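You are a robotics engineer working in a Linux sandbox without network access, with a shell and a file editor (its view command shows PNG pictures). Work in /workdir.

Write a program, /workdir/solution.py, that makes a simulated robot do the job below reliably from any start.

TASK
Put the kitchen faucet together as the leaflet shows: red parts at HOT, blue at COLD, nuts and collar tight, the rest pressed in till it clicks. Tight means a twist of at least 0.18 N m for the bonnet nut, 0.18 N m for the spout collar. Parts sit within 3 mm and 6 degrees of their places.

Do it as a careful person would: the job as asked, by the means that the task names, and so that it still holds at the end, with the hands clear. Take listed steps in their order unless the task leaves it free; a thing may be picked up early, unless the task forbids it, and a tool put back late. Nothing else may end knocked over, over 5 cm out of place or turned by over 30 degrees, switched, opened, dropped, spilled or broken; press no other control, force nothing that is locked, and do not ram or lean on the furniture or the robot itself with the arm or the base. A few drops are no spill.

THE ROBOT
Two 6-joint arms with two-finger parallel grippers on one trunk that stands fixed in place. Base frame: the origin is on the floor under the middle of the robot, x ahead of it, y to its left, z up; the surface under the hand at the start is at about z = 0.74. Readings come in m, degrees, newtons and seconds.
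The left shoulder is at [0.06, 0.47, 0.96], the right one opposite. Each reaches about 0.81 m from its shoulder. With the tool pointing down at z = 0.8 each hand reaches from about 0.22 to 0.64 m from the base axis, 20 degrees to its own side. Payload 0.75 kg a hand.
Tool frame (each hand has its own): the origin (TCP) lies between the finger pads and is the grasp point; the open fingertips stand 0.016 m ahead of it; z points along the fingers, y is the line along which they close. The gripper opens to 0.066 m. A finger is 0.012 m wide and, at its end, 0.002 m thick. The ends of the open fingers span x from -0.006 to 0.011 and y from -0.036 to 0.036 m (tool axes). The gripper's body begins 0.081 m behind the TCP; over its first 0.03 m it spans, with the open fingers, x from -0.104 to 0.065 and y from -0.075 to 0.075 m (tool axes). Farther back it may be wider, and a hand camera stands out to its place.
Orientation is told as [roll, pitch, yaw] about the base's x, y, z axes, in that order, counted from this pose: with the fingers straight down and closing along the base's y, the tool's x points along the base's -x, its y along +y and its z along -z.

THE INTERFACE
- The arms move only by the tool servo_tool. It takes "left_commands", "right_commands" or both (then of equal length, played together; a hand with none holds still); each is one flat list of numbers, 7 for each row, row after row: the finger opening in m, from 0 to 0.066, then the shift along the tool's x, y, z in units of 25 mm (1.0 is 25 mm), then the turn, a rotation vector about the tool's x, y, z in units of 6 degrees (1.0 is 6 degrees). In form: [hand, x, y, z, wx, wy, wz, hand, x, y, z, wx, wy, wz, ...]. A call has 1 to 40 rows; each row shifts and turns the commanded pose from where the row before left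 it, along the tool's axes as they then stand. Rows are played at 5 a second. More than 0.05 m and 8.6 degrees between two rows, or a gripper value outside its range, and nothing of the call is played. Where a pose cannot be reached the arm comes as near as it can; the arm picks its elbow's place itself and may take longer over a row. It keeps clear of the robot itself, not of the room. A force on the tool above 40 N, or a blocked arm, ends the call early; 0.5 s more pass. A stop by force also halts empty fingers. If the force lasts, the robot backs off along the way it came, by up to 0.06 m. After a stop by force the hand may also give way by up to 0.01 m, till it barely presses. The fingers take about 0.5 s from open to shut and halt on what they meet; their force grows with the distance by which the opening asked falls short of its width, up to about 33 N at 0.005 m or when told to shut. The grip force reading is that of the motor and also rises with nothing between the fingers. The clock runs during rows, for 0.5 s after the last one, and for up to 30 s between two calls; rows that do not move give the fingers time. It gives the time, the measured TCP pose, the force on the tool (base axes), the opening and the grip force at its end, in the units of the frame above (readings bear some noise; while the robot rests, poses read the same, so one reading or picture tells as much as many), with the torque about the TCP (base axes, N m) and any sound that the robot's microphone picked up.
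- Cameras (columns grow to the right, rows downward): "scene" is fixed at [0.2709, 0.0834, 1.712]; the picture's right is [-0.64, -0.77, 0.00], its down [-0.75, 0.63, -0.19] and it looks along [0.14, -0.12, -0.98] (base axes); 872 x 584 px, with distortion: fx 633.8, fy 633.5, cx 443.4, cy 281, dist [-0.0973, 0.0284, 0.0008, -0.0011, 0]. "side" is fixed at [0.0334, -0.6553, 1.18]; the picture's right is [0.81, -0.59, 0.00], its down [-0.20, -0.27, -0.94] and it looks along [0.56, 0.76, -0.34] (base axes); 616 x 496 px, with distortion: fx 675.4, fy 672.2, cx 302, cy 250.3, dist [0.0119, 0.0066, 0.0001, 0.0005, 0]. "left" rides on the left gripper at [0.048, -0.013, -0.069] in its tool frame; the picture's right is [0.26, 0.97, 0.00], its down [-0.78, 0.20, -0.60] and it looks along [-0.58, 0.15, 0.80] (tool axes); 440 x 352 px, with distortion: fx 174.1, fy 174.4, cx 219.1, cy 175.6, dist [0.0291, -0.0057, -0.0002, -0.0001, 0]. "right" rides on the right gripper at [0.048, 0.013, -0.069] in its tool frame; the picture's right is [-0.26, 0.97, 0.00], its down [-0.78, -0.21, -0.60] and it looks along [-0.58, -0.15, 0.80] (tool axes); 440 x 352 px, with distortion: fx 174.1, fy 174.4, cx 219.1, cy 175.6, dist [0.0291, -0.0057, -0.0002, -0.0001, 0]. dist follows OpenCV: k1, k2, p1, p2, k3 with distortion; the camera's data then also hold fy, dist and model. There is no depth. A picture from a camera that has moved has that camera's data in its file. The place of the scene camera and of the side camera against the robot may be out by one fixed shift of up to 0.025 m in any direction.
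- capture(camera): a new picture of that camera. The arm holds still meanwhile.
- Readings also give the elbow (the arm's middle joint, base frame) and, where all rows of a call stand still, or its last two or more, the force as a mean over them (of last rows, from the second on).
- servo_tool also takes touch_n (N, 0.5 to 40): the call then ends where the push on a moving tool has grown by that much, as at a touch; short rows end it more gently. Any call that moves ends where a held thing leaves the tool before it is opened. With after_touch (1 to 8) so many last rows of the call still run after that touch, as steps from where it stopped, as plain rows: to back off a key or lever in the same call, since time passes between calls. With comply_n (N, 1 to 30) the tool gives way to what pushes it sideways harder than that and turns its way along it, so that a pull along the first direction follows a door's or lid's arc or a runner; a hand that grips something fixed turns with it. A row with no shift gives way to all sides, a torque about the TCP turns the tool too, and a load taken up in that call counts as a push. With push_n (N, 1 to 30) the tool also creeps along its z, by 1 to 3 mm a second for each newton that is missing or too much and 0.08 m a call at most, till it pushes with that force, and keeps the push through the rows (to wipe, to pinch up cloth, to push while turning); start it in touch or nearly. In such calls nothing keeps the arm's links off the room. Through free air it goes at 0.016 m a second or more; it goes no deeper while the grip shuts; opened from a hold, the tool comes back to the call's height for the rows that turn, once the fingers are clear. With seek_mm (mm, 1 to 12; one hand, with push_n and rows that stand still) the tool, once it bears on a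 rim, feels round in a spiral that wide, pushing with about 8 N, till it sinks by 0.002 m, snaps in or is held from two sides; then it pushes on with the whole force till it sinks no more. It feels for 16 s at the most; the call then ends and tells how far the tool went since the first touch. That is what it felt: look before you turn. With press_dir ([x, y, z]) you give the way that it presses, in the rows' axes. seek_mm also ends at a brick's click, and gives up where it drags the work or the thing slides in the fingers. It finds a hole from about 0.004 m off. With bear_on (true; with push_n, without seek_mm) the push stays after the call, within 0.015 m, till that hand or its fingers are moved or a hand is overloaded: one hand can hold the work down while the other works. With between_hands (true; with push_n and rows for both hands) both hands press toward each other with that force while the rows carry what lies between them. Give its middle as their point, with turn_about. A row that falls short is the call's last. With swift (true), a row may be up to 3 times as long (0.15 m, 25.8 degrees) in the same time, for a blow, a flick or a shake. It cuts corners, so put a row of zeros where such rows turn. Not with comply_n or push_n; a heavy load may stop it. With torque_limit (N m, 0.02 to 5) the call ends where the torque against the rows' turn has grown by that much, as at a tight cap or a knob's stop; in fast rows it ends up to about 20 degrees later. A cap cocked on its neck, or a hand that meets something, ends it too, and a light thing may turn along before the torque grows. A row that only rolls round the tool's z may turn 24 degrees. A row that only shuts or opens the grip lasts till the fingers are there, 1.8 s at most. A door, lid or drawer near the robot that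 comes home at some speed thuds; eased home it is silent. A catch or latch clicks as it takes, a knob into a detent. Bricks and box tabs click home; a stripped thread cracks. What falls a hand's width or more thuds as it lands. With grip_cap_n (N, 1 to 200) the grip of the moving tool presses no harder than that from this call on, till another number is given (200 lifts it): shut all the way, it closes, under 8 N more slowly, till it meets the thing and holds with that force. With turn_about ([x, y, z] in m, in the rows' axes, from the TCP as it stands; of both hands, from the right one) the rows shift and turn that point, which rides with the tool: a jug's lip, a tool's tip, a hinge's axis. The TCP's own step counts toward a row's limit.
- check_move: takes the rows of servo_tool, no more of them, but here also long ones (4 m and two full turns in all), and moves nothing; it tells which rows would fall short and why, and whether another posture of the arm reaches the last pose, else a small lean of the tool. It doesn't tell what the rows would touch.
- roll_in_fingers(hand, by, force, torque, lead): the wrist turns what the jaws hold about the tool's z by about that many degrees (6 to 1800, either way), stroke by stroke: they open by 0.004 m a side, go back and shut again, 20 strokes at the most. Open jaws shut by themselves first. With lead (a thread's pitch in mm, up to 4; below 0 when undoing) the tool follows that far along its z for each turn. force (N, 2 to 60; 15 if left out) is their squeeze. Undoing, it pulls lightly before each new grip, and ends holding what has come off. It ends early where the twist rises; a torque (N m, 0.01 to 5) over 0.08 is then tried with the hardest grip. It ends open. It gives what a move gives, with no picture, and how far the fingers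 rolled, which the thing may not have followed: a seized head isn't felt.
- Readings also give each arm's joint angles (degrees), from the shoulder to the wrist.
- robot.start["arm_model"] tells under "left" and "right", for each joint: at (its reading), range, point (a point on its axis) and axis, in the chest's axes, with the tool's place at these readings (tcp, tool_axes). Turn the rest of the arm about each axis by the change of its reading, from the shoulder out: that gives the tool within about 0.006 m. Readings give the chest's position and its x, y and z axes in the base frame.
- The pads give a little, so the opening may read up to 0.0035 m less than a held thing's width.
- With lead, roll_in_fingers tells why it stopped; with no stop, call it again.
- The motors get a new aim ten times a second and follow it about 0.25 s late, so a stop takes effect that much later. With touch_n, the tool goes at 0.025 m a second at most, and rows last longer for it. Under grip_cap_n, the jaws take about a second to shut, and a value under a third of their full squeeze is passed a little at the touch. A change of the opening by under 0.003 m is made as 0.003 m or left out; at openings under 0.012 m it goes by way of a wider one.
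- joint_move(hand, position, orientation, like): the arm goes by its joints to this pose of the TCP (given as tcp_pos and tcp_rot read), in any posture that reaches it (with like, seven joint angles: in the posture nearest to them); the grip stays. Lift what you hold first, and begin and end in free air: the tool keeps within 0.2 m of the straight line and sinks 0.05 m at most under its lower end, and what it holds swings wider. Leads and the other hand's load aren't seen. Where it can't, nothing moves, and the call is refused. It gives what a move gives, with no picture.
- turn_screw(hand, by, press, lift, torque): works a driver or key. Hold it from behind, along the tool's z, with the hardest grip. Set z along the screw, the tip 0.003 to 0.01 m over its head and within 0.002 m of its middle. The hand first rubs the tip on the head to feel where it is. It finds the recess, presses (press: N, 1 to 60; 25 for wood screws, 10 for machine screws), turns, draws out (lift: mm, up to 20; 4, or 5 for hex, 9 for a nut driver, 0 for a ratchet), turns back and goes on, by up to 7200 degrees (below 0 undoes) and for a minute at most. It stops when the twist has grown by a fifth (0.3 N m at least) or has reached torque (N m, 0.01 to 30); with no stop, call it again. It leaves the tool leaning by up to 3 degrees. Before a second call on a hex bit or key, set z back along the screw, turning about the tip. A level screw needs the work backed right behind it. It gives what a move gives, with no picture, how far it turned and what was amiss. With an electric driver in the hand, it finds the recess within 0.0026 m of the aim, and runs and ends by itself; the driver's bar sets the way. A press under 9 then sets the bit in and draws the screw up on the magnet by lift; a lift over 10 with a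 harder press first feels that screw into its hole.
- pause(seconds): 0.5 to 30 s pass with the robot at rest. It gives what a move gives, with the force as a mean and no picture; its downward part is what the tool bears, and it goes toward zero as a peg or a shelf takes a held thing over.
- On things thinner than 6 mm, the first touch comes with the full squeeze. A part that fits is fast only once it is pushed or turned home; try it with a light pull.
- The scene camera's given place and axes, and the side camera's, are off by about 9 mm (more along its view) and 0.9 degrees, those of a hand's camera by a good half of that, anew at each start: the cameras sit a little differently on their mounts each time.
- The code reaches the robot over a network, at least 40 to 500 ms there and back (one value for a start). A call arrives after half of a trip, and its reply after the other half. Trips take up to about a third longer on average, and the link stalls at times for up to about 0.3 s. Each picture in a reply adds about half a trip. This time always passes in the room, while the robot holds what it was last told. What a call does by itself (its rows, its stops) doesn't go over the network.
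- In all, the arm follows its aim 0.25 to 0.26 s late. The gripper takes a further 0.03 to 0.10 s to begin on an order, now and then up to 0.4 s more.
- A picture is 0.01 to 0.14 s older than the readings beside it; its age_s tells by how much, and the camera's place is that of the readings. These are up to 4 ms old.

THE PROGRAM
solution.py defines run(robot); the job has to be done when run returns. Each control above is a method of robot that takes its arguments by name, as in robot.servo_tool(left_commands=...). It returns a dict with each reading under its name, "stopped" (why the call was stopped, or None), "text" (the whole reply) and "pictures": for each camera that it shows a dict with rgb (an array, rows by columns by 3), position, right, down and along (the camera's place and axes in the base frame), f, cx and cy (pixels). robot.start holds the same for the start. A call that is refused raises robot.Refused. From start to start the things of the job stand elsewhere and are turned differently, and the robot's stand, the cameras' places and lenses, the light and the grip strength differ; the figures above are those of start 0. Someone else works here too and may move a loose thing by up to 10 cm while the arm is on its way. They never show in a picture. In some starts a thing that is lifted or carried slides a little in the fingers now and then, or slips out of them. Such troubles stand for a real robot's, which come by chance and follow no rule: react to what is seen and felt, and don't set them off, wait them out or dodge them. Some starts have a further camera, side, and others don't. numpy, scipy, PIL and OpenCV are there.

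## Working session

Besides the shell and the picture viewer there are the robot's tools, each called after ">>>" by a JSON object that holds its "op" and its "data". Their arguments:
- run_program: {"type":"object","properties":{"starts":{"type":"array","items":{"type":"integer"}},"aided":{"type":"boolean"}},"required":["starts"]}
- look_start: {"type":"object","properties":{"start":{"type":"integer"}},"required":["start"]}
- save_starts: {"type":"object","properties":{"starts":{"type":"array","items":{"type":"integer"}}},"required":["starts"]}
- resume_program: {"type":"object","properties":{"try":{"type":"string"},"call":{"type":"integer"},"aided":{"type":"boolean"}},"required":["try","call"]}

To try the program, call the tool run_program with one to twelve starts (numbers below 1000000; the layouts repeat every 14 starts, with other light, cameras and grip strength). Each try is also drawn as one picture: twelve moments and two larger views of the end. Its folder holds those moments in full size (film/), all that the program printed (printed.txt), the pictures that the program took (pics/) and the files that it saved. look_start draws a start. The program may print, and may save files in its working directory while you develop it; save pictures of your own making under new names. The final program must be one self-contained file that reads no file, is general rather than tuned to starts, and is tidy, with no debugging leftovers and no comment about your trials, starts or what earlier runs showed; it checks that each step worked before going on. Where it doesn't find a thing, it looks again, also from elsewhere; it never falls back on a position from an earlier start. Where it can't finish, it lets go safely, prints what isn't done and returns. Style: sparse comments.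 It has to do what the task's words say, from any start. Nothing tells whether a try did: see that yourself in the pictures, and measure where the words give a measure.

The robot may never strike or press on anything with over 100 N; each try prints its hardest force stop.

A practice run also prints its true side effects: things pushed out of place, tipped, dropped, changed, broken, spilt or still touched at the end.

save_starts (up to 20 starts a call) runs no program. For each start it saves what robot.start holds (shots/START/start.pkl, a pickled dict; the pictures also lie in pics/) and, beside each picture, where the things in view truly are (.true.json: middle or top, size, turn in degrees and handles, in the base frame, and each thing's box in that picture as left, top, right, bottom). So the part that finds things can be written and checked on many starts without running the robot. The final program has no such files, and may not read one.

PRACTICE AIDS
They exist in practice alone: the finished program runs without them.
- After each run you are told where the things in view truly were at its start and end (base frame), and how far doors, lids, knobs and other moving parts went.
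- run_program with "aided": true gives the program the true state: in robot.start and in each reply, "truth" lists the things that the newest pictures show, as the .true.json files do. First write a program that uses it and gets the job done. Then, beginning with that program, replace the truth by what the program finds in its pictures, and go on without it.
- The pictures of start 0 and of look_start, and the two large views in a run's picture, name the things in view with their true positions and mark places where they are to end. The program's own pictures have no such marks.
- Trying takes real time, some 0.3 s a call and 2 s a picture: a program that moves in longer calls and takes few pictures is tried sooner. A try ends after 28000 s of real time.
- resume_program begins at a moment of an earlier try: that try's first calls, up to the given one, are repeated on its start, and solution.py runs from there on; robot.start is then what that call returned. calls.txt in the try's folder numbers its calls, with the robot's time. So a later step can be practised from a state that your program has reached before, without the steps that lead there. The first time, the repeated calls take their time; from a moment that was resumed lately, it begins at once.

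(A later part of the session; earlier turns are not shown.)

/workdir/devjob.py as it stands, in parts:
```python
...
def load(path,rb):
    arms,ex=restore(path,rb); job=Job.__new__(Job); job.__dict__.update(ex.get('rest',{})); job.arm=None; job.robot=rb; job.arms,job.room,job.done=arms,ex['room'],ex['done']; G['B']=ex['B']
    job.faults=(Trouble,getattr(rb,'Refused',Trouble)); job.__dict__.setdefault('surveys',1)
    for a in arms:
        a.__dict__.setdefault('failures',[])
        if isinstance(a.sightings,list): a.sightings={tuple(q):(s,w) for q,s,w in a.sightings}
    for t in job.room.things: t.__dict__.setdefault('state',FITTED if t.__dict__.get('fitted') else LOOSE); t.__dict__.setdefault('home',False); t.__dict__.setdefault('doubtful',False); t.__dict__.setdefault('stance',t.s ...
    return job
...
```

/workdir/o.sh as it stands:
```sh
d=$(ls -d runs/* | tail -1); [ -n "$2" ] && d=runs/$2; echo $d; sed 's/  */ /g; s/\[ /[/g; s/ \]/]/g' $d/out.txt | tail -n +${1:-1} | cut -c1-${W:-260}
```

>>> {"op": "run_program", "data": {"starts": [97,98,99,100,101,102,103,104,105,106,107,108], "aided": true}}

```text
start 97: the program ran to its end; ended at 1611 s after 873 calls; force stops 0; side effects: none; picture: runs/043_start97/film.png
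truly, at the start (base frame, m): red valve cartridge middle [0.351, 0.281, 0.772], turned -91.0 degrees; blue valve cartridge middle [0.406, 0.28, 0.772], turned -91.0 degrees; spout bushing middle [0.453, -0.275, 0.778], turned -79.0 degrees; bonnet nut middle [0.394, 0.17, 0.749], turned -111.0 degrees; bonnet nut middle [0.417, 0.021, 0.749], turned -85.0 degrees; cross handle middle [0.396, -0.088, 0.756], turned -85.0 degrees; cross handle middle [0.371, -0.169, 0.756], turned -102.0 degrees; red index button middle [0.456, 0.279, 0.76], turned -91.0 degrees; blue index button middle [0.501, 0.278, 0.76], turned -91.0 degrees; spout collar middle [0.332, 0.036, 0.752], turned -81.0 degrees; gooseneck spout middle [0.54, -0.224, 0.852], turned -79.0 degrees; spout board middle [0.525, -0.246, 0.762], turned -79.0 degrees; cartridge board middle [0.424, 0.28, 0.749], turned -91.0 degrees
truly, at the end (base frame, m): red valve cartridge middle [0.51, 0.102, 0.838], turned -106.0 degrees; blue valve cartridge middle [0.51, -0.102, 0.838], turned -135.0 degrees; spout bushing middle [0.51, 0.0, 0.829], turned -74.0 degrees; bonnet nut middle [0.51, 0.101, 0.834], turned -112.0 degrees; bonnet nut middle [0.51, -0.102, 0.834], turned -87.0 degrees; cross handle middle [0.51, 0.101, 0.866], turned -2.0 degrees; cross handle middle [0.51, -0.102, 0.866], turned -90.0 degrees; red index button middle [0.51, 0.101, 0.885], turned -104.0 degrees; blue index button middle [0.51, -0.102, 0.885], turned -180.0 degrees; spout collar middle [0.51, 0.0, 0.837], turned -119.0 degrees; gooseneck spout middle [0.455, 0.0, 0.918], turned -90.0 degrees; cartridge board middle [0.421, 0.28, 0.749], turned -91.0 degrees; spout board middle [0.521, -0.247, 0.762], turned -79.0 degrees
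done 11

start 98: the program ran to its end; ended at 1640 s after 929 calls; force stops 0; side effects: none; picture: runs/043_start98/film.png
truly, at the start (base frame, m): red valve cartridge middle [0.429, 0.197, 0.772], turned -62.0 degrees; blue valve cartridge middle [0.478, 0.223, 0.772], turned -62.0 degrees; spout bushing middle [0.423, -0.247, 0.778], turned -91.0 degrees; bonnet nut middle [0.29, 0.197, 0.749], turned -89.0 degrees; bonnet nut middle [0.347, 0.052, 0.749], turned -88.0 degrees; cross handle middle [0.415, 0.003, 0.756], turned -98.0 degrees; cross handle middle [0.362, -0.123, 0.756], turned -56.0 degrees; red index button middle [0.522, 0.247, 0.76], turned -62.0 degrees; blue index button middle [0.562, 0.268, 0.76], turned -62.0 degrees; spout collar middle [0.289, -0.029, 0.752], turned -75.0 degrees; gooseneck spout middle [0.518, -0.215, 0.852], turned -91.0 degrees; cartridge board middle [0.493, 0.232, 0.749], turned -62.0 degrees; spout board middle [0.499, -0.232, 0.762], turned -91.0 degrees
truly, at the end (base frame, m): red valve cartridge middle [0.51, 0.101, 0.838], turned -73.0 degrees; blue valve cartridge middle [0.51, -0.102, 0.838], turned -132.0 degrees; spout bushing middle [0.51, 0.0, 0.829], turned -130.0 degrees; bonnet nut middle [0.51, 0.102, 0.834], turned -109.0 degrees; bonnet nut middle [0.51, -0.102, 0.834], turned -152.0 degrees; cross handle middle [0.51, 0.102, 0.866], turned 0.0 degrees; cross handle middle [0.51, -0.102, 0.866], turned -92.0 degrees; red index button middle [0.51, 0.102, 0.885], turned -75.0 degrees; blue index button middle [0.51, -0.102, 0.885], turned -150.0 degrees; spout collar middle [0.51, 0.0, 0.837], turned -45.0 degrees; gooseneck spout middle [0.455, 0.0, 0.918],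 turned -90.0 degrees; spout board middle [0.495, -0.234, 0.762], turned -93.0 degrees; cartridge board middle [0.491, 0.231, 0.749], turned -62.0 degrees
done 11

start 99: the program ran to its end; ended at 1831 s after 990 calls; force stops 0; side effects: none; picture: runs/043_start99/film.png
truly, at the start (base frame, m): red valve cartridge middle [0.406, 0.26, 0.772], turned -98.0 degrees; blue valve cartridge middle [0.46, 0.252, 0.772], turned -98.0 degrees; spout bushing middle [0.406, -0.261, 0.778], turned -86.0 degrees; bonnet nut middle [0.423, 0.142, 0.749], turned -104.0 degrees; bonnet nut middle [0.35, 0.131, 0.749], turned -80.0 degrees; cross handle middle [0.34, -0.067, 0.756], turned -70.0 degrees; cross handle middle [0.332, -0.157, 0.756], turned -89.0 degrees; red index button middle [0.51, 0.245, 0.76], turned -98.0 degrees; blue index button middle [0.554, 0.239, 0.76], turned -98.0 degrees; spout collar middle [0.331, 0.022, 0.752], turned -85.0 degrees; gooseneck spout middle [0.498, -0.221, 0.852], turned -86.0 degrees; cartridge board middle [0.477, 0.25, 0.749], turned -98.0 degrees; spout board middle [0.48, -0.24, 0.762], turned -86.0 degrees
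truly, at the end (base frame, m): red valve cartridge middle [0.51, 0.102, 0.838], turned -107.0 degrees; blue valve cartridge middle [0.51, -0.101, 0.838], turned -179.0 degrees; spout bushing middle [0.51, 0.0, 0.829], turned -120.0 degrees; bonnet nut middle [0.51, 0.102, 0.834], turned -142.0 degrees; bonnet nut middle [0.51, -0.102, 0.834], turned -130.0 degrees; cross handle middle [0.51, 0.102, 0.866], turned -92.0 degrees; cross handle middle [0.51, -0.102, 0.866], turned -91.0 degrees; red index button middle [0.51, 0.102, 0.885], turned -120.0 degrees; blue index button middle [0.51, -0.102, 0.885], turned 150.0 degrees; spout collar middle [0.51, 0.0, 0.837], turned -98.0 degrees; gooseneck spout middle [0.455, 0.0, 0.918], turned -90.0 degrees; spout board middle [0.468, -0.241, 0.762], turned -87.0 degrees; cartridge board middle [0.475, 0.252, 0.749], turned -98.0 degrees
done 11

start 100: the program ran to its end; ended at 2019 s after 1191 calls; force stops 0; side effects: none; picture: runs/043_start100/film.png
truly, at the start (base frame, m): red valve cartridge middle [0.42, 0.249, 0.772], turned -89.0 degrees; blue valve cartridge middle [0.475, 0.25, 0.772], turned -89.0 degrees; spout bushing middle [0.426, -0.229, 0.778], turned -97.0 degrees; bonnet nut middle [0.338, 0.261, 0.749], turned -81.0 degrees; bonnet nut middle [0.293, 0.108, 0.749], turned -53.0 degrees; cross handle middle [0.384, -0.084, 0.756], turned -116.0 degrees; cross handle middle [0.343, -0.204, 0.756], turned -58.0 degrees; red index button middle [0.524, 0.251, 0.76], turned -89.0 degrees; blue index button middle [0.569, 0.252, 0.76], turned -89.0 degrees; spout collar middle [0.319, 0.038, 0.752], turned -105.0 degrees; gooseneck spout middle [0.524, -0.207,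 0.852], turned -97.0 degrees; spout board middle [0.504, -0.223, 0.762], turned -97.0 degrees; cartridge board middle [0.492, 0.251, 0.749], turned -89.0 degrees
truly, at the end (base frame, m): red valve cartridge middle [0.51, 0.102, 0.838], turned -101.0 degrees; blue valve cartridge middle [0.51, -0.102, 0.838], turned -169.0 degrees; spout bushing middle [0.51, 0.0, 0.829], turned -134.0 degrees; bonnet nut middle [0.51, 0.101, 0.834], turned -71.0 degrees; bonnet nut middle [0.51, -0.102, 0.834], turned -134.0 degrees; cross handle middle [0.51, 0.101, 0.866], turned 179.0 degrees; cross handle middle [0.51, -0.102, 0.866], turned -91.0 degrees; red index button middle [0.51, 0.101, 0.885], turned -120.0 degrees; blue index button middle [0.51, -0.102, 0.885], turned 179.0 degrees; spout collar middle [0.51, 0.0, 0.837], turned -74.0 degrees; gooseneck spout middle [0.455, -0.001, 0.918], turned -89.0 degrees; cartridge board middle [0.49, 0.251, 0.749], turned -89.0 degrees; spout board middle [0.499, -0.225, 0.762], turned -97.0 degrees
done 11

start 101: the program ran to its end; ended at 963 s after 359 calls; force stops 0; side effects: none; picture: runs/043_start101/film.png
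truly, at the start (base frame, m): red valve cartridge middle [0.41, 0.219, 0.772], turned -72.0 degrees; blue valve cartridge middle [0.462, 0.237, 0.772], turned -72.0 degrees; spout bushing middle [0.404, -0.241, 0.778], turned -82.0 degrees; bonnet nut middle [0.325, 0.196, 0.749], turned -73.0 degrees; bonnet nut middle [0.409, 0.023, 0.749], turned -86.0 degrees; cross handle middle [0.304, -0.079, 0.756], turned -53.0 degrees; cross handle middle [0.314, -0.226, 0.756], turned -61.0 degrees; red index button middle [0.509, 0.252, 0.76], turned -72.0 degrees; blue index button middle [0.552, 0.266, 0.76], turned -72.0 degrees; spout collar middle [0.419, 0.088, 0.752], turned -67.0 degrees; gooseneck spout middle [0.493, -0.195, 0.852], turned -82.0 degrees; spout board middle [0.477, -0.215, 0.762], turned -82.0 degrees; cartridge board middle [0.478, 0.242, 0.749], turned -72.0 degrees
truly, at the end (base frame, m): red valve cartridge middle [0.51, 0.102, 0.838], turned -90.0 degrees; blue valve cartridge middle [0.359, -0.028, 0.752], turned -19.0 degrees; spout bushing middle [0.51, 0.0, 0.829], turned -129.0 degrees; bonnet nut middle [0.325, 0.196, 0.749], turned -73.0 degrees; bonnet nut middle [0.409, 0.024, 0.749], turned -87.0 degrees; cross handle middle [0.304, -0.079, 0.756], turned -53.0 degrees; cross handle middle [0.314, -0.226, 0.756], turned -61.0 degrees; red index button middle [0.508, 0.253, 0.76], turned -72.0 degrees; blue index button middle [0.551, 0.266, 0.76], turned -72.0 degrees; spout collar middle [0.419, 0.088, 0.752], turned -67.0 degrees; gooseneck spout middle [0.493, -0.195, 0.852], turned -82.0 degrees; spout board middle [0.477, -0.215, 0.762], turned -82.0 degrees; cartridge board middle [0.477, 0.242, 0.749], turned -72.0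 degrees
GAVE UP dev: enough surveys
done 2

start 102: the program ran to its end; ended at 1515 s after 912 calls; force stops 0; side effects: none; picture: runs/043_start102/film.png
truly, at the start (base frame, m): red valve cartridge middle [0.427, 0.263, 0.772], turned -92.0 degrees; blue valve cartridge middle [0.482, 0.261, 0.772], turned -92.0 degrees; spout bushing middle [0.4, -0.285, 0.778], turned -77.0 degrees; bonnet nut middle [0.355, 0.243, 0.749], turned -87.0 degrees; bonnet nut middle [0.275, 0.027, 0.749], turned -88.0 degrees; cross handle middle [0.384, -0.053, 0.756], turned -113.0 degrees; cross handle middle [0.319, -0.234, 0.756], turned -56.0 degrees; red index button middle [0.531, 0.259, 0.76], turned -92.0 degrees; blue index button middle [0.576, 0.257, 0.76], turned -92.0 degrees; spout collar middle [0.421, 0.155, 0.752], turned -89.0 degrees; gooseneck spout middle [0.485, -0.231, 0.852], turned -77.0 degrees; cartridge board middle [0.499, 0.26, 0.749], turned -92.0 degrees; spout board middle [0.471, -0.253, 0.762], turned -77.0 degrees
truly, at the end (base frame, m): red valve cartridge middle [0.51, 0.101, 0.838], turned -105.0 degrees; blue valve cartridge middle [0.51, -0.101, 0.838], turned -150.0 degrees; spout bushing middle [0.51, 0.0, 0.829], turned -125.0 degrees; bonnet nut middle [0.51, 0.102, 0.834], turned -106.0 degrees; bonnet nut middle [0.51, -0.102, 0.834], turned -115.0 degrees; cross handle middle [0.51, 0.102, 0.866], turned -179.0 degrees; cross handle middle [0.51, -0.102, 0.866], turned -90.0 degrees; red index button middle [0.51, 0.102, 0.885], turned -120.0 degrees; blue index button middle [0.51, -0.102, 0.885], turned -121.0 degrees; spout collar middle [0.51, 0.0, 0.837], turned -133.0 degrees;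 gooseneck spout middle [0.455, 0.0, 0.918], turned -90.0 degrees; spout board middle [0.469, -0.254, 0.762], turned -78.0 degrees; cartridge board middle [0.497, 0.26, 0.749], turned -93.0 degrees
done 11

start 103: the program ran to its end; ended at 1548 s after 884 calls; force stops 0; side effects: none; picture: runs/043_start103/film.png
truly, at the start (base frame, m): red valve cartridge middle [0.399, 0.231, 0.772], turned -84.0 degrees; blue valve cartridge middle [0.453, 0.236, 0.772], turned -84.0 degrees; spout bushing middle [0.397, -0.25, 0.778], turned -88.0 degrees; bonnet nut middle [0.309, 0.246, 0.749], turned -77.0 degrees; bonnet nut middle [0.314, 0.146, 0.749], turned -72.0 degrees; cross handle middle [0.413, 0.045, 0.756], turned -101.0 degrees; cross handle middle [0.358, -0.063, 0.756], turned -107.0 degrees; red index button middle [0.503, 0.241, 0.76], turned -84.0 degrees; blue index button middle [0.548, 0.246, 0.76], turned -84.0 degrees; spout collar middle [0.331, 0.059, 0.752], turned -89.0 degrees; gooseneck spout middle [0.49, -0.212, 0.852], turned -88.0 degrees; cartridge board middle [0.471, 0.238, 0.749], turned -84.0 degrees; spout board middle [0.473, -0.231, 0.762], turned -88.0 degrees
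truly, at the end (base frame, m): red valve cartridge middle [0.51, 0.102, 0.838], turned -90.0 degrees; blue valve cartridge middle [0.51, -0.102, 0.838], turned 179.0 degrees; spout bushing middle [0.51, 0.0, 0.829], turned -27.0 degrees; bonnet nut middle [0.51, 0.102, 0.834], turned -67.0 degrees; bonnet nut middle [0.51, -0.102, 0.834], turned -135.0 degrees; cross handle middle [0.51, 0.102, 0.866], turned 0.0 degrees; cross handle middle [0.51, -0.102, 0.866], turned 178.0 degrees; red index button middle [0.51, 0.102, 0.885], turned -99.0 degrees; blue index button middle [0.51, -0.102, 0.885], turned -121.0 degrees; spout collar middle [0.51, 0.0, 0.837], turned -117.0 degrees; gooseneck spout middle [0.455, 0.001, 0.918], turned -91.0 degrees; spout board middle [0.473, -0.232, 0.762], turned -88.0 degrees; cartridge board middle [0.467, 0.239, 0.749], turned -84.0 degrees
done 11

start 104: the program ran to its end; ended at 1646 s after 871 calls; force stops 0; side effects: none; picture: runs/043_start104/film.png
truly, at the start (base frame, m): red valve cartridge middle [0.424, 0.249, 0.772], turned -96.0 degrees; blue valve cartridge middle [0.479, 0.244, 0.772], turned -96.0 degrees; spout bushing middle [0.451, -0.301, 0.778], turned -69.0 degrees; bonnet nut middle [0.431, 0.135, 0.749], turned -101.0 degrees; bonnet nut middle [0.29, 0.086, 0.749], turned -59.0 degrees; cross handle middle [0.371, -0.064, 0.756], turned -94.0 degrees; cross handle middle [0.338, -0.18, 0.756], turned -34.0 degrees; red index button middle [0.529, 0.238, 0.76], turned -96.0 degrees; blue index button middle [0.574, 0.234, 0.76], turned -96.0 degrees; spout collar middle [0.41, 0.062, 0.752], turned -65.0 degrees; gooseneck spout middle [0.527, -0.236, 0.852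], turned -69.0 degrees; cartridge board middle [0.496, 0.242, 0.749], turned -96.0 degrees; spout board middle [0.516, -0.259, 0.762], turned -69.0 degrees
truly, at the end (base frame, m): red valve cartridge middle [0.51, 0.102, 0.838], turned -105.0 degrees; blue valve cartridge middle [0.51, -0.102, 0.838], turned -150.0 degrees; spout bushing middle [0.51, 0.0, 0.829], turned -121.0 degrees; bonnet nut middle [0.51, 0.101, 0.834], turned -150.0 degrees; bonnet nut middle [0.51, -0.102, 0.834], turned -92.0 degrees; cross handle middle [0.51, 0.101, 0.866], turned 0.0 degrees; cross handle middle [0.51, -0.102, 0.866], turned 2.0 degrees; red index button middle [0.51, 0.101, 0.885], turned -120.0 degrees; blue index button middle [0.51, -0.102, 0.885], turned -150.0 degrees; spout collar middle [0.51, 0.0, 0.837], turned -43.0 degrees; gooseneck spout middle [0.455, -0.001, 0.918], turned -89.0 degrees; spout board middle [0.511, -0.263, 0.762], turned -71.0 degrees; cartridge board middle [0.498, 0.242, 0.749], turned -96.0 degrees
done 11

start 105: the program ran to its end; ended at 2112 s after 1126 calls; force stops 0; side effects: none; picture: runs/043_start105/film.png
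truly, at the start (base frame, m): red valve cartridge middle [0.416, 0.275, 0.772], turned -102.0 degrees; blue valve cartridge middle [0.47, 0.264, 0.772], turned -102.0 degrees; spout bushing middle [0.399, -0.24, 0.778], turned -97.0 degrees; bonnet nut middle [0.396, 0.153, 0.749], turned -125.0 degrees; bonnet nut middle [0.39, 0.073, 0.749], turned -67.0 degrees; cross handle middle [0.378, -0.045, 0.756], turned -78.0 degrees; cross handle middle [0.307, -0.147, 0.756], turned -65.0 degrees; red index button middle [0.519, 0.254, 0.76], turned -102.0 degrees; blue index button middle [0.563, 0.244, 0.76], turned -102.0 degrees; spout collar middle [0.297, -0.029, 0.752], turned -119.0 degrees; gooseneck spout middle [0.497, -0.218, 0.852], turned -97.0 degrees; spout board middle [0.477, -0.234, 0.762], turned -97.0 degrees; cartridge board middle [0.487, 0.26, 0.749], turned -102.0 degrees
truly, at the end (base frame, m): red valve cartridge middle [0.51, 0.101, 0.838], turned -105.0 degrees; blue valve cartridge middle [0.51, -0.102, 0.838], turned -150.0 degrees; spout bushing middle [0.51, 0.0, 0.829], turned -134.0 degrees; bonnet nut middle [0.51, 0.101, 0.834], turned -109.0 degrees; bonnet nut middle [0.51, -0.102, 0.834], turned -128.0 degrees; cross handle middle [0.51, 0.101, 0.866], turned -91.0 degrees; cross handle middle [0.51, -0.102, 0.866], turned -92.0 degrees; red index button middle [0.51, 0.101, 0.885], turned -104.0 degrees; blue index button middle [0.51, -0.102, 0.885], turned -119.0 degrees; spout collar middle [0.51, 0.0, 0.837], turned -123.0 degrees; gooseneck spout middle [0.455, -0.001, 0.918], turned -89.0 degrees; spout board middle [0.473, -0.237, 0.762], turned -98.0 degrees; cartridge board middle [0.484, 0.261, 0.749], turned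 -102.0 degrees
done 11

start 106: the program ran to its end; ended at 1965 s after 909 calls; force stops 0; side effects: none; picture: runs/043_start106/film.png
truly, at the start (base frame, m): red valve cartridge middle [0.415, 0.28, 0.772], turned -89.0 degrees; blue valve cartridge middle [0.47, 0.281, 0.772], turned -89.0 degrees; spout bushing middle [0.345, -0.274, 0.778], turned -92.0 degrees; bonnet nut middle [0.349, 0.188, 0.749], turned -97.0 degrees; bonnet nut middle [0.29, 0.046, 0.749], turned -72.0 degrees; cross handle middle [0.416, 0.013, 0.756], turned -73.0 degrees; cross handle middle [0.307, -0.061, 0.756], turned -65.0 degrees; red index button middle [0.52, 0.282, 0.76], turned -89.0 degrees; blue index button middle [0.565, 0.283, 0.76], turned -89.0 degrees; spout collar middle [0.395, 0.119, 0.752], turned -66.0 degrees; gooseneck spout middle [0.441, -0.243, 0.852], turned -92.0 degrees; spout board middle [0.422, -0.26, 0.762], turned -92.0 degrees; cartridge board middle [0.487, 0.281, 0.749], turned -89.0 degrees
truly, at the end (base frame, m): red valve cartridge middle [0.51, 0.102, 0.838], turned -105.0 degrees; blue valve cartridge middle [0.51, -0.102, 0.838], turned -120.0 degrees; spout bushing middle [0.51, 0.0, 0.829], turned -150.0 degrees; bonnet nut middle [0.51, 0.102, 0.834], turned -114.0 degrees; bonnet nut middle [0.51, -0.102, 0.834], turned -92.0 degrees; cross handle middle [0.51, 0.102, 0.866], turned 178.0 degrees; cross handle middle [0.51, -0.102, 0.866], turned -89.0 degrees; red index button middle [0.51, 0.102, 0.885], turned -135.0 degrees; blue index button middle [0.51, -0.102, 0.885], turned -120.0 degrees; spout collar middle [0.51, 0.0, 0.837], turned -88.0 degrees; gooseneck spout middle [0.455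, -0.001, 0.918], turned -89.0 degrees; spout board middle [0.415, -0.263, 0.762], turned -92.0 degrees; cartridge board middle [0.486, 0.281, 0.749], turned -89.0 degrees
done 11

start 107: the program ran to its end; ended at 1890 s after 1070 calls; force stops 0; side effects: none; picture: runs/043_start107/film.png
truly, at the start (base frame, m): red valve cartridge middle [0.416, 0.257, 0.772], turned -92.0 degrees; blue valve cartridge middle [0.47, 0.255, 0.772], turned -92.0 degrees; spout bushing middle [0.4, -0.236, 0.778], turned -85.0 degrees; bonnet nut middle [0.427, 0.128, 0.749], turned -73.0 degrees; bonnet nut middle [0.337, 0.136, 0.749], turned -77.0 degrees; cross handle middle [0.342, -0.071, 0.756], turned -118.0 degrees; cross handle middle [0.3, -0.219, 0.756], turned -69.0 degrees; red index button middle [0.52, 0.252, 0.76], turned -92.0 degrees; blue index button middle [0.565, 0.251, 0.76], turned -92.0 degrees; spout collar middle [0.405, 0.016, 0.752], turned -69.0 degrees; gooseneck spout middle [0.491, -0.194, 0.852], turned -85.0 degrees; spout board middle [0.474, -0.213, 0.762], turned -85.0 degrees; cartridge board middle [0.488, 0.254, 0.749], turned -92.0 degrees
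truly, at the end (base frame, m): red valve cartridge middle [0.51, 0.101, 0.838], turned -87.0 degrees; blue valve cartridge middle [0.51, -0.101, 0.838], turned 165.0 degrees; spout bushing middle [0.51, 0.0, 0.829], turned -29.0 degrees; bonnet nut middle [0.51, -0.102, 0.834], turned 157.0 degrees; bonnet nut middle [0.51, 0.102, 0.834], turned -57.0 degrees; cross handle middle [0.51, 0.102, 0.866], turned -178.0 degrees; cross handle middle [0.51, -0.102, 0.866], turned -91.0 degrees; red index button middle [0.51, 0.102, 0.885], turned -90.0 degrees; blue index button middle [0.51, -0.102, 0.885], turned -164.0 degrees; spout collar middle [0.51, 0.0, 0.837], turned -72.0 degrees; gooseneck spout middle [0.455, -0.003, 0.918], turned -87.0 degrees; spout board middle [0.471, -0.217, 0.762], turned -86.0 degrees; cartridge board middle [0.488, 0.254, 0.749], turned -93.0 degrees
done 11

start 108: the program ran to its end; ended at 1653 s after 923 calls; force stops 0; side effects: none; picture: runs/043_start108/film.png
truly, at the start (base frame, m): red valve cartridge middle [0.432, 0.237, 0.772], turned -83.0 degrees; blue valve cartridge middle [0.486, 0.244, 0.772], turned -83.0 degrees; spout bushing middle [0.453, -0.255, 0.778], turned -88.0 degrees; bonnet nut middle [0.326, 0.236, 0.749], turned -86.0 degrees; bonnet nut middle [0.32, 0.078, 0.749], turned -104.0 degrees; cross handle middle [0.392, -0.086, 0.756], turned -108.0 degrees; cross handle middle [0.316, -0.23, 0.756], turned -106.0 degrees; red index button middle [0.536, 0.25, 0.76], turned -83.0 degrees; blue index button middle [0.58, 0.256, 0.76], turned -83.0 degrees; spout collar middle [0.418, 0.099, 0.752], turned -91.0 degrees; gooseneck spout middle [0.546, -0.217, 0.852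], turned -88.0 degrees; cartridge board middle [0.504, 0.246, 0.749], turned -83.0 degrees; spout board middle [0.528, -0.236, 0.762], turned -88.0 degrees; faucet leaflet middle [0.726, 0.048, 0.873], turned -90.0 degrees
truly, at the end (base frame, m): red valve cartridge middle [0.51, 0.101, 0.838], turned -91.0 degrees; blue valve cartridge middle [0.51, -0.102, 0.838], turned -136.0 degrees; spout bushing middle [0.51, 0.0, 0.829], turned -27.0 degrees; bonnet nut middle [0.51, 0.101, 0.834], turned -85.0 degrees; bonnet nut middle [0.51, -0.102, 0.834], turned -168.0 degrees; cross handle middle [0.51, 0.101, 0.866], turned -2.0 degrees; cross handle middle [0.51, -0.102, 0.866], turned -90.0 degrees; red index button middle [0.51, 0.101, 0.885], turned -79.0 degrees; blue index button middle [0.51, -0.102, 0.885], turned -140.0 degrees; spout collar middle [0.51, 0.0, 0.837], turned -116.0 degrees; gooseneck spout middle [0.455, 0.0, 0.918], turned -91.0 degrees; cartridge board middle [0.504, 0.247, 0.749], turned -83.0 degrees; spout board middle [0.522, -0.242, 0.762], turned -82.0 degrees
done 11
```

```bash
cd /workdir; for s in 97 98 99 100 102 103 104 105 106 107 108; do echo "== $s"; W=150 sh o.sh 1 043_start$s | grep "TROUBLE\|GAVE\|EXAMINE\|TAMP" | cut -d' ' -f1,3-; done; echo == 101;  W=200 sh o.sh 1 043_start101 | grep -v "way \|TRUTH" | cut -d' ' -f1,3- | awk '/STEP 2/{p=1} p' | head -70
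```

```text
== 97
== 98
639 TROUBLE spout: the blue button isn't in its place
679 EXAMINE cross handle 3 views -> tilt 0 [-165.1 51.6 740.1] | true-est [0.4 0.5 -0.1] yaw 13 tilt 0
686 EXAMINE cross handle 3 views -> tilt 0 [-147.2 -122.4 739.8] | true-est [-0.3 -0.5 0.2] yaw 34 tilt 0
== 99
471 TROUBLE bonnet nut: stopped in row 5 (right hand): the held thing left the tool; the commanded pose is now the measured one
652 EXAMINE cross handle 3 views -> tilt 0 [-169.5 -66.9 739.9] | true-est [-0.2 -0.2 0.1] yaw 20 tilt 0
658 EXAMINE cross handle 3 views -> tilt 0 [-178.1 -156.8 739.8] | true-est [0.4 -0.4 0.2] yaw 1 tilt 0
871 TROUBLE blue button: the blue button isn't in its place
893 EXAMINE blue button 0 views -> tilt 41 [-94.7 -2.0 742.6] | true-est [4.9 -1.1 -7.6] yaw -30 tilt 39
925 EXAMINE blue button 3 views -> tilt 41 [-163.2 56.3 742.0] | true-est [-2.6 -4.4 -8.0] yaw 231 tilt 40
956 EXAMINE blue button 3 views -> tilt 0 [-165.8 -94.0 740.0] | true-est [0.1 -0.2 -0.0] yaw 256 tilt 0
== 100
320 TROUBLE bonnet nut: the bonnet nut isn't in its place
826 EXAMINE cross handle 3 views -> tilt 0 [-125.0 -83.8 740.1] | true-est [-0.4 -0.1 -0.1] yaw -26 tilt 0
859 EXAMINE cross handle 3 views -> tilt 0 [-166.5 -203.4 739.7] | true-est [0.3 -0.6 0.3] yaw 32 tilt 0
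965 TROUBLE cross handle: stopped in row 17 (left hand): the arm was blocked (hand on something outside); the commanded pose is now the measured
967 TROUBLE cross handle: no free way for the left hand to [-0.15 0.06 0.81]
969 TROUBLE cross handle: no free way for the left hand to [-0.19 0.06 0.81]
972 TROUBLE cross handle: no free way for the left hand to [-0.15 0.06 0.81]
1003 TROUBLE cross handle: the left hand can't reach [-0.17 0.04 0.79]
== 102
760 TROUBLE cross handle: the cross handle isn't in its place
788 EXAMINE cross handle 3 views -> tilt 0 [-227.4 -305.4 739.7] | true-est [0.2 -1.0 0.3] yaw 34 tilt 0
882 EXAMINE blue button 3 views -> tilt 0 [-219.2 -54.1 740.3] | true-est [0.8 -1.3 -0.3] yaw -15 tilt 0
== 103
== 104
172 TROUBLE spout collar: the spout collar isn't in its place
606 EXAMINE cross handle 3 views -> tilt 0 [-138.8 -64.5 739.9] | true-est [0.2 0.3 0.1] yaw -4 tilt 0
637 EXAMINE cross handle 3 views -> tilt 0 [-171.2 -179.4 739.6] | true-est [-0.1 -0.8 0.4] yaw 56 tilt 0
716 TROUBLE cross handle: stopped in row 17 (left hand): the arm was blocked (hand on something outside); the commanded pose is now the measured
== 105
834 TROUBLE blue button: the blue button isn't in its place
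865 EXAMINE blue button 3 views -> tilt 180 [-175.9 3.3 755.3] | true-est [0.2 -0.6 -15.3] yaw 150 tilt 180
900 EXAMINE blue button 3 views -> tilt 90 [-119.7 -54.4 749.7] | true-est [-10.0 5.0 -9.7] yaw 149 tilt 90
938 EXAMINE blue button 3 views -> tilt 180 [-125.3 -51.5 755.3] | true-est [-0.3 0.1 -15.3] yaw 60 tilt 180
969 EXAMINE blue button 3 views -> tilt 90 [-131.3 46.1 750.3] | true-est [7.6 2.6 -14.3] yaw 211 tilt 90
1006 EXAMINE blue button 3 views -> tilt 41 [-132.1 48.3 742.9] | true-est [4.5 2.4 -9.9] yaw 171 tilt 40
1039 EXAMINE blue button 3 views -> tilt 0 [-165.9 94.6 740.4] | true-est [0.2 0.0 -0.4] yaw -13 tilt 0
1110 TAMP
== 106
647 TROUBLE spout: the spout isn't in its place
688 EXAMINE cross handle 3 views -> tilt 0 [-164.9 49.4 740.3] | true-est [0.2 -0.5 -0.3] yaw -30 tilt 0
695 EXAMINE cross handle 3 views -> tilt 0 [-202.7 -61.4 740.0] | true-est [0.1 0.2 0.0] yaw 25 tilt 0
702 EXAMINE blue button 3 views -> tilt 0 [-219.9 125.5 740.5] | true-est [0.0 0.2 -0.5] yaw 2 tilt 0
== 107
83 TROUBLE red cartridge: the left hand can't reach [0. 0.1 0.88]
172 TROUBLE red cartridge: the red cartridge won't go in
178 EXAMINE red cartridge 3 views -> tilt 0 [-219.8 52.0 740.0] | true-est [0.3 -0.2 0.0] yaw -27 tilt 0
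== 108
== 101
100 STEP 2 blue cartridge cpu 53
100 pick left blue cartridge [-48.1 236.4 744.4] az -27 lean 0 strain 0.0
102 locate reg- q 0.86 s 114 alt [8.5] d [-0.8 0.7 -0.0] | true-est [0.0 0.4 -0.4] yaw 18 tilt 0
104 locate reg- q 0.79 s 103 alt [] d [-0.1 0.1 0.0] | true-est [0.1 0.3 -0.3] yaw 18 tilt 0
110 locate reg- q 0.73 s 94 alt [] d [-0.2 0.1 0.0] | true-est [0.3 0.3 -0.3] yaw 18 tilt 0
114 grip l F[-4.3 2.5 2.3] Mz -0.04 w 14.4 27.0 
117 inspect reg[-0.1 0.6 0.4] q 0.62 s 42 d [0.3 -0.0 0.2 0.0 0.1 0.0] w 14.4 foot[-49.7 134.5 -52.4] tilt[0.3 -0.0] | true-est [-0.4 0.1 0.4] yaw 18 tilt 0
117 set_down [-180.0 7.4 740.0] tilt 0
119 inspect reg[-0.1 -0.3 0.2] q 0.68 s 45 d [-0.1 0.1 0.0 0.0 -0.1 -0.0] w 14.4 foot[-180.7 9.2 -66.0] tilt[0.3 0.2] | true-est [0.0 0.8 0.0] yaw -15 tilt 0
130 set down
130 pick right blue cartridge [-179.4 6.5 740.0] az 60 lean 28 strain 0.5
133 locate reg[-0.3 0.2 -0.3] q 0.73 s 97 alt [7.6] d [-0.7 0.3 -0.0] | true-est [0.3 0.0 0.0] yaw -15 tilt 0
135 locate reg[-0.0 -0.0 0.2] q 0.71 s 95 alt [] d [0.1 0.4 0.0] | true-est [0.1 -0.3 0.1] yaw -15 tilt 0
141 locate reg[-0.0 -0.1 0.0] q 0.63 s 84 alt [] d [-0.0 0.4 -0.0] | true-est [0.0 -0.7 0.2] yaw -15 tilt 0
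144 grip r F[0.1 -0.7 1.9] Mz 0.03 w 23.0 30.5 
146 TROUBLE blue cartridge: the blue cartridge isn't in its place
180 stock 16 pics: cartridge board [-32.7 242.1 740.4], spout board [-31.7 -214.9 740.0], spout [39.1 -186.9 742.1], bonnet nut [-184.8 195.6 740.2], bonnet nut [-101.1 23.0 740.2], spout collar 
187 EXAMINE blue cartridge 3 views -> tilt 0 [-180.5 7.6 740.0] | true-est [0.8 0.4 0.0] yaw -16 tilt 0
187 pick right blue cartridge [-180.5 7.6 740.0] az 75 lean 28 strain 0.7
190 locate reg- q 0.71 s 94 alt [] d [-0.1 0.1 0.0] | true-est [1.0 0.3 0.1] yaw -16 tilt 0
192 locate reg- q 0.68 s 91 alt [] d [0.3 0.3 0.0] | true-est [0.7 -0.1 0.0] yaw -16 tilt 0
194 locate reg- q 0.68 s 91 alt [] d [-0.3 0.2 0.0] | true-est [1.0 -0.3 -0.1] yaw -16 tilt 0
196 grip r F[-1.5 -3.3 2.0] Mz 0.03 w 14.7 28.4 
199 inspect reg- q 0.65 s 68 d [-1.2 0.0 -0.4 -0.2 -0.0 0.1] w 14.7 foot[-179.9 9.2 -55.0] tilt[0.2 0.2] | true-est [0.2 -0.3 -0.0] yaw -16 tilt 0
200 STOP stopped in row 10 (right hand): the held thing left the tool; the commanded pose is now the measured one 
201 TROUBLE blue cartridge: stopped in row 10 (right hand): the held thing left the tool; the commanded pose is now the measured one
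237 stock 16 pics: cartridge board [-32.6 242.0 740.8], spout board [-31.8 -214.8 740.4], spout [38.6 -186.2 742.0], bonnet nut [-100.3 24.0 740.3], bonnet nut [-184.9 195.7 740.4], spout collar 
271 stock 32 pics: cartridge board [-32.6 242.0 740.5], spout board [-31.9 -215.0 740.4], spout [39.2 -186.8 742.0], bonnet nut [-184.8 195.7 740.4], bonnet nut [-100.3 24.0 740.3], spout collar 
271 TROUBLE blue cartridge: no blue cartridge in sight
305 stock 16 pics: cartridge board [-32.8 242.0 740.4], spout board [-31.8 -214.8 740.2], spout [39.4 -186.4 742.1], bonnet nut [-100.4 23.9 740.1], bonnet nut [-185.1 195.7 740.2], spout collar 
311 EXAMINE blue cartridge 3 views -> tilt 84 [-152.3 -1.2 749.8] | true-est [0.7 -27.8 -15.8] yaw 74 tilt 84
311 pick right blue cartridge [-152.3 -1.2 749.8] az 92 lean 30 strain 5.2
313 locate reg[0.1 0.1 -0.2] q 0.69 s 126 alt [3.3] d [0.8 0.3 -0.1] | true-est [0.4 -28.9 -14.9] yaw 74 tilt 84
315 locate reg- q 0.71 s 126 alt [] d [-0.6 -0.2 0.0] | true-est [0.6 -29.0 -15.5] yaw 74 tilt 84
317 locate reg- q 0.78 s 134 alt [] d [-0.4 0.1 -0.0] | true-est [0.5 -28.5 -15.9] yaw 74 tilt 84
319 grip r F[-2.4 -3.7 2.4] Mz -0.01 w 23.0 29.2 
321 TROUBLE blue cartridge: the blue cartridge isn't in its place
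355 stock 16 pics: cartridge board [-32.7 241.5 740.8], spout board [-32.0 -214.7 740.4], spout [38.7 -186.3 742.0], bonnet nut [-100.3 23.9 740.3], bonnet nut [-184.9 195.5 740.2], spout collar 
355 GAVE UP dev: enough surveys
FINAL bushing | true-est [0.3 0.3 0.0] yaw -39 tilt 0
FINAL cartridge | true-est [0.2 0.7 0.0] yaw 0 tilt 0
FINAL cartridge | true-est [-150.6 73.6 -76.0] yaw 71 tilt 84
FINAL collar | true-est [-90.8 88.1 -84.7] yaw 23 tilt 0
FINAL nut | true-est [-100.7 -77.5 -85.0] yaw 3 tilt 0
FINAL nut | true-est [-100.7 125.7 -85.0] yaw 3 tilt 0
FINAL | true-est [39.6 -186.8 -67.0] yaw 8 tilt 1
FINAL handle | true-est [-205.5 -180.7 -109.7] yaw 37 tilt 0
FINAL handle | true-est [-205.5 22.5 -109.7] yaw 37 tilt 0
FINAL button | true-est [-2.1 151.7 -124.3] yaw 18 tilt 0
FINAL button | true-est [40.9 368.0 -124.3] yaw 18 tilt 0
359 END done 2 cpu 548
```

```bash
cd /workdir; W=220 sh o.sh 1 043_start100 | grep -v "TRUTH" | cut -d' ' -f1,3- | awk '$1>=945 && $1<=1012' | head -40; echo; W=220 sh o.sh 1 043_start104 | grep -v "TRUTH" | cut -d' ' -f1,3- | awk '$1>=700 && $1<=730'; grep -l "was blocked" runs/0[23]*/out.txt
```

```text
948 inspect reg[-0.0 -0.0 -0.0] q 0.57 s 260 d [0.2 -0.1 0.1 2.2 -0.1 2.8] w 17.1 foot[0.2 -0.4 -22.5] tilt[-0.0 0.1] yaw -3.9 | true-est [1.6 -0.3 1.5] yaw -4 tilt 1
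953 inspect reg[-0.0 0.0 -0.0] q 0.57 s 257 d [-0.1 0.1 -0.3 0.3 0.0 0.1] w 17.1 foot[0.3 -0.3 -23.5] tilt[-0.4 -0.0] yaw -0.1 | true-est [1.7 0.6 0.5] yaw 1 tilt 0
954 push 4 r F[-9.2 -6.4 0.6] Mz -0.01 w 17.1 foot[0.2 -0.7 -25.5] tilt[0.4 0.2] yaw -0.1 
955 push 8 r F[-5.4 -4.6 7.7] Mz -0.10 w 17.1 foot[0.0 -0.3 -25.6] tilt[0.2 0.0] yaw 0.2 
956 push 12 r F[9.4 5.1 12.1] Mz 0.01 w 17.1 foot[-0.4 -0.1 -26.6] tilt[0.2 -0.1] yaw 0.3 snap
957 push 0 r F[-2.4 -3.4 1.8] Mz 0.19 w 17.1 foot[-0.5 0.2 -26.8] tilt[0.4 -0.1] yaw 0.0 
960 CHECK spout reg[-0.0 -0.1 -0.1] rise -0.7 q 0.71 yaw 0.4 | true-est [2.0 0.3 0.0] yaw 1 tilt 0
960 STEP 7 cross handle cpu 154
960 pick left cross handle [-165.5 51.4 740.0] az -120 lean 20 strain 1.3
961 way l 26 rows 72 nodes 6 edges 0.8s toll 0.8
963 locate reg- q 0.57 s 78 alt [4.3] d [-6.8 1.0 -90.7] | true-est [-0.8 6.4 -0.1] yaw 14 tilt 0
964 STOP stopped in row 17 (left hand): the arm was blocked (hand on something outside); the commanded pose is now the 
965 TROUBLE cross handle: stopped in row 17 (left hand): the arm was blocked (hand on something outside); the commanded pose is now the measured one
967 pick left cross handle [-164.8 44.6 740.1] az -121 lean 28 strain 2.0
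967 way l 0 rows 272 nodes 260 edges 6.7s toll -
967 TROUBLE cross handle: no free way for the left hand to [-0.15 0.06 0.81]
969 pick left cross handle [-164.8 44.6 740.1] az -31 lean 35 strain 2.8
969 way l 0 rows 277 nodes 258 edges 5.7s toll -
969 TROUBLE cross handle: no free way for the left hand to [-0.19 0.06 0.81]
971 STOP stopped in row 5 (left hand): the arm was blocked (hand on something outside); the commanded pose is now the m 
972 pick left cross handle [-164.8 44.6 740.1] az -121 lean 28 strain 6.0
972 way l 0 rows 264 nodes 257 edges 6.1s toll -
972 TROUBLE cross handle: no free way for the left hand to [-0.15 0.06 0.81]
974 pick right cross handle [-164.8 44.6 740.1] az 59 lean 35 strain 0.8
974 way l 39 rows 164 nodes 87 edges 7.0s toll 0.0
975 way r 18 rows 75 nodes 10 edges 0.9s toll 0.0
977 locate reg[0.4 0.2 0.1] q 0.59 s 78 alt [2.6] d [0.2 6.6 -2.4] | true-est [0.7 -0.0 0.0] yaw 14 tilt 0
981 locate reg[0.1 -0.1 0.0] q 0.63 s 84 alt [] d [0.2 0.1 -1.3] | true-est [0.5 -0.2 0.1] yaw 14 tilt 0
984 locate reg[-0.1 -0.2 0.0] q 0.56 s 70 alt [] d [-0.0 0.1 0.5] | true-est [0.5 -0.3 0.1] yaw 14 tilt 0
986 grip r F[-3.0 -6.5 2.3] Mz -0.03 w 29.7 30.6 
989 inspect-SLID reg- q 0.56 s 58 d [-3.1 0.0 6.0 0.1 -18.9 0.4] w 26.1 foot[-160.7 -37.3 -58.4] tilt[-10.3 -15.1] yaw 10.4 | true-est [-5.0 -9.3 -9.6] yaw 11 tilt 15
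989 set_down [-166.7 51.6 740.0] tilt 0
991 inspect reg[-0.0 0.2 0.1] q 0.55 s 57 d [0.3 -0.1 -0.0 0.1 0.3 0.2] w 26.1 foot[-167.3 50.3 -64.6] tilt[0.2 0.2] yaw -15.3 | true-est [-3.3 -2.3 0.6] yaw -16 tilt 3
1000 set down
1000 pick left cross handle [-166.6 52.3 740.0] az 30 lean 20 strain 1.5
1000 way r 26 rows 67 nodes 23 edges 1.4s toll 3.2
1001 way l 18 rows 75 nodes 9 edges 1.0s toll 2.0
1003 locate reg[3.3 0.7 2.0] q 0.59 s 78 alt [3.2] d [-2.9 -3.5 91.1] | true-est [0.7 -0.7 -0.0] yaw -15 tilt 0
1003 TROUBLE cross handle: the left hand can't reach [-0.17 0.04 0.79]
1003 pick left cross handle [-170.3 49.7 740.0] az 31 lean 20 strain 1.5

700 inspect reg[-0.1 0.0 -0.0] q 0.60 s 269 d [1.2 -0.2 1.7 0.7 -0.2 0.2] w 17.1 foot[0.4 0.2 -23.1] tilt[-0.2 -0.2] yaw -0.4 | true-est [2.4 -0.1 1.1] yaw 1 tilt 0
703 inspect reg[-0.0 -0.0 -0.0] q 0.62 s 276 d [-0.2 -0.0 0.1 -0.0 0.0 -0.0] w 17.1 foot[0.5 0.2 -23.6] tilt[-0.1 -0.1] yaw -0.4 | true-est [2.4 -0.1 0.6] yaw 1 tilt 0
704 push 4 r F[-6.7 -5.3 3.1] Mz -0.11 w 17.2 foot[-0.7 -1.8 -26.8] tilt[0.3 0.1] yaw 0.2 
705 push 8 r F[2.3 0.9 8.8] Mz 0.11 w 17.2 foot[-0.6 -1.6 -27.0] tilt[0.4 0.0] yaw -0.0 
706 push 12 r F[-1.2 -1.7 11.2] Mz -0.12 w 17.2 foot[-0.6 -1.6 -27.2] tilt[0.4 0.0] yaw 0.1 
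707 push 16 r F[2.8 1.6 13.4] Mz 0.11 w 17.2 foot[-0.4 -1.1 -27.9] tilt[0.3 -0.1] yaw 0.1 snap
708 push 0 r F[-1.0 -1.8 2.0] Mz -0.05 w 17.2 foot[-0.3 0.2 -27.8] tilt[0.2 -0.1] yaw -0.0 
711 CHECK spout reg[-0.0 0.3 -0.3] rise -2.2 q 0.80 yaw 2.4 | true-est [1.8 0.1 0.0] yaw 1 tilt 0
711 STEP 7 cross handle cpu 151
711 pick left cross handle [-166.7 52.6 740.0] az -120 lean 20 strain 1.2
712 way l 29 rows 75 nodes 9 edges 1.0s toll 0.3
714 locate reg- q 0.63 s 87 alt [3.0 3.1] d [-4.7 2.2 -90.3] | true-est [-1.1 4.3 0.0] yaw 14 tilt 0
715 STOP stopped in row 17 (left hand): the arm was blocked (hand on something outside); the commanded pose is now the 
716 TROUBLE cross handle: stopped in row 17 (left hand): the arm was blocked (hand on something outside); the commanded pose is now the measured one
718 pick left cross handle [-167.7 47.5 740.0] az -121 lean 20 strain 1.2
718 way l 18 rows 58 nodes 24 edges 0.8s toll 1.7
720 locate reg- q 0.62 s 84 alt [4.8] d [0.1 -0.3 0.1] | true-est [-1.2 4.6 0.0] yaw 14 tilt 0
722 locate reg- q 0.57 s 74 alt [] d [-0.4 -0.2 -0.7] | true-est [-0.8 4.8 0.1] yaw 14 tilt 0
727 locate reg- q 0.45 s 59 alt [] d [-0.2 -0.6 -0.9] | true-est [-0.7 5.4 0.0] yaw 14 tilt 0
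729 grip l F[1.1 -1.8 0.1] Mz 0.10 w 26.8 31.3 
runs/022_start32/out.txt
runs/027_start47/out.txt
```

```bash
cd /workdir; python - <<'E'
import pickle
for run,a,b in (('043_start100',961,972),('043_start104',712,722)):
    for n,name,k,r in pickle.load(open(f'runs/{run}/log.pkl','rb')):
        if a<=n<=b and name!='capture': print(n,name[:5],r.get('time'),r.get('left_tcp_pos'),r.get('left_tcp_rot'),r.get('left_joint angles'),r.get('left_force'),str(r.get('stopped'))[:200],[ (x,str(y)[:200]) for x,y in r.items() if not x.startswith(('left','right','chest','t','stop'))])
E
grep -n "^96[0-9]\|^ *96[0-9]" runs/043_start100/calls.txt | cut -c1-200 | head; ls runs/043_start100/film
```

```text
961 servo 1650.6 [0.2906, 0.0772, 1.0825] [-4.3, -13.5, -18.2] [62.3, 10.4, 0.0, 73.5, -6.2, 83.4, 43.6] [-0.4, 0.9, -0.2] None []
962 servo 1657.5 [0.3504, 0.0626, 0.8142] [0.6, -22.9, -116.6] [46.2, 35.2, 0.0, 89.9, 28.2, 49.9, -87.8] [0.3, -1.1, 2.8] None []
964 servo 1661.7 [0.3476, 0.0563, 0.8009] [2.8, -19.2, 169.7] [49.6, 50.5, 0.0, 62.2, 14.4, 80.9, -144.2] [2.5, -1.4, 2.1] stopped in row 17 (left hand): the arm was blocked (hand on something outside); the commanded pose is now the measured one [('hardest press of base, trunk or arm so far', '47 N')]
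965 joint 1662.5 [0.3464, 0.0586, 0.802] [2.1, -19.7, 169.7] [49.6, 50.5, 0.0, 62.1, 14.2, 81.8, -144.2] [-12.0, 14.1, 0.6] None [('hardest press of base, trunk or arm so far', '47 N')]
966 servo 1663.9 [0.3468, 0.0581, 0.8018] [2.3, -19.6, 169.5] [49.6, 50.5, 0.0, 62.1, 14.2, 81.6, -144.3] [-5.7, 6.5, -0.2] None [('hardest press of base, trunk or arm so far', '47 N')]
967 servo 1666.2 [0.3497, 0.065, 0.8268] [0.0, -21.8, 169.3] [49.1, 50.3, 0.0, 58.0, 13.4, 89.2, -143.8] [-18.8, 22.1, -6.0] None [('hardest press of base, trunk or arm so far', '47 N')]
968 servo 1675.0 [0.3501, 0.066, 0.8271] [-0.4, -21.8, 169.3] [49.1, 50.3, 0.0, 57.7, 13.0, 89.5, -143.8] [-18.4, 20.0, -5.9] None [('hardest press of base, trunk or arm so far', '47 N')]
969 servo 1677.2 [0.3596, 0.0707, 0.847] [-2.2, -23.6, 169.5] [48.2, 52.0, 0.0, 51.0, 12.4, 97.1, -143.5] [-21.7, 22.0, -7.8] None [('hardest press of base, trunk or arm so far', '47 N')]
970 servo 1684.9 [0.3598, 0.0705, 0.847] [-2.2, -23.7, 169.5] [48.2, 52.2, 0.0, 50.8, 12.5, 97.3, -143.5] [-19.2, 16.2, -8.3] None [('hardest press of base, trunk or arm so far', '47 N')]
971 servo 1686.8 [0.371, 0.0998, 0.8587] [-13.4, -25.4, 172.4] [47.8, 55.1, 0.1, 44.1, 5.6, 108.7, -142.5] [-8.9, 10.9, 0.4] stopped in row 5 (left hand): the arm was blocked (hand on something outside); the commanded pose is now the measured one [('hardest press of base, trunk or arm so far', '84 N')]
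972 joint 1687.7 [0.3739, 0.1008, 0.8601] [-13.6, -25.2, 172.5] [47.6, 55.5, 0.1, 43.1, 5.2, 109.3, -142.5] [1.8, -3.0, 0.6] None [('hardest press of base, trunk or arm so far', '84 N')]
712 servo 1389.5 [0.305, 0.0823, 1.0798] [3.6, -14.5, -23.2] [62.9, 13.6, 0.0, 69.7, -12.0, 87.8, 39.6] [-0.3, 0.4, -0.4] None []
713 servo 1397.3 [0.3487, 0.0703, 0.8068] [-1.2, -17.8, -124.0] [47.1, 37.3, 0.0, 86.2, 21.5, 55.5, -89.2] [-6.7, 6.4, 2.2] None []
715 servo 1402.0 [0.3512, 0.0656, 0.7997] [-3.3, -19.5, 164.9] [50.8, 53.4, 0.0, 56.7, 8.5, 87.7, -146.6] [-1.5, 3.5, 2.2] stopped in row 17 (left hand): the arm was blocked (hand on something outside); the commanded pose is now the measured one [('hardest press of base, trunk or arm so far', '44 N')]
716 joint 1403.0 [0.3506, 0.0665, 0.8001] [-3.3, -19.7, 164.7] [50.8, 53.3, 0.0, 56.9, 8.5, 87.9, -146.7] [4.5, -5.6, -0.8] None [('hardest press of base, trunk or arm so far', '44 N')]
717 servo 1404.6 [0.3503, 0.0668, 0.8003] [-3.4, -19.8, 164.7] [50.8, 53.3, 0.0, 56.9, 8.6, 88.1, -146.8] [-3.4, 3.6, -0.9] None [('hardest press of base, trunk or arm so far', '44 N')]
718 servo 1406.9 [0.3551, 0.0696, 0.8278] [-4.5, -21.3, 164.7] [50.3, 53.0, 0.0, 52.5, 8.3, 94.6, -146.7] [-19.9, 23.8, -1.5] None [('hardest press of base, trunk or arm so far', '44 N')]
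719 servo 1413.8 [0.3472, 0.0665, 0.8077] [-1.1, -18.5, -124.4] [47.3, 37.5, 0.0, 85.8, 22.2, 55.6, -89.8] [-6.0, 7.9, 1.7] None [('hardest press of base, trunk or arm so far', '44 N')]
721 servo 1415.9 [0.345, 0.0587, 0.7905] [-0.9, -18.1, -124.4] [48.3, 40.0, 0.0, 84.8, 22.2, 53.8, -89.3] [-5.8, 7.0, 2.3] None [('hardest press of base, trunk or arm so far', '44 N')]
960:960 1644.0 s capture
961:961 1650.6 s servo_tool
962:962 1657.5 s servo_tool
963:963 1657.6 s capture
964:964 1661.7 s servo_tool
965:965 1662.5 s joint_move
966:966 1663.9 s servo_tool
967:967 1666.2 s servo_tool
968:968 1675.0 s servo_tool
969:969 1677.2 s servo_tool
00_0s.png
01_55s.png
02_177s.png
03_282s.png
04_442s.png
05_672s.png
06_1023s.png
07_1260s.png
08_1555s.png
09_1606s.png
10_1908s.png
11_2019s.png
```

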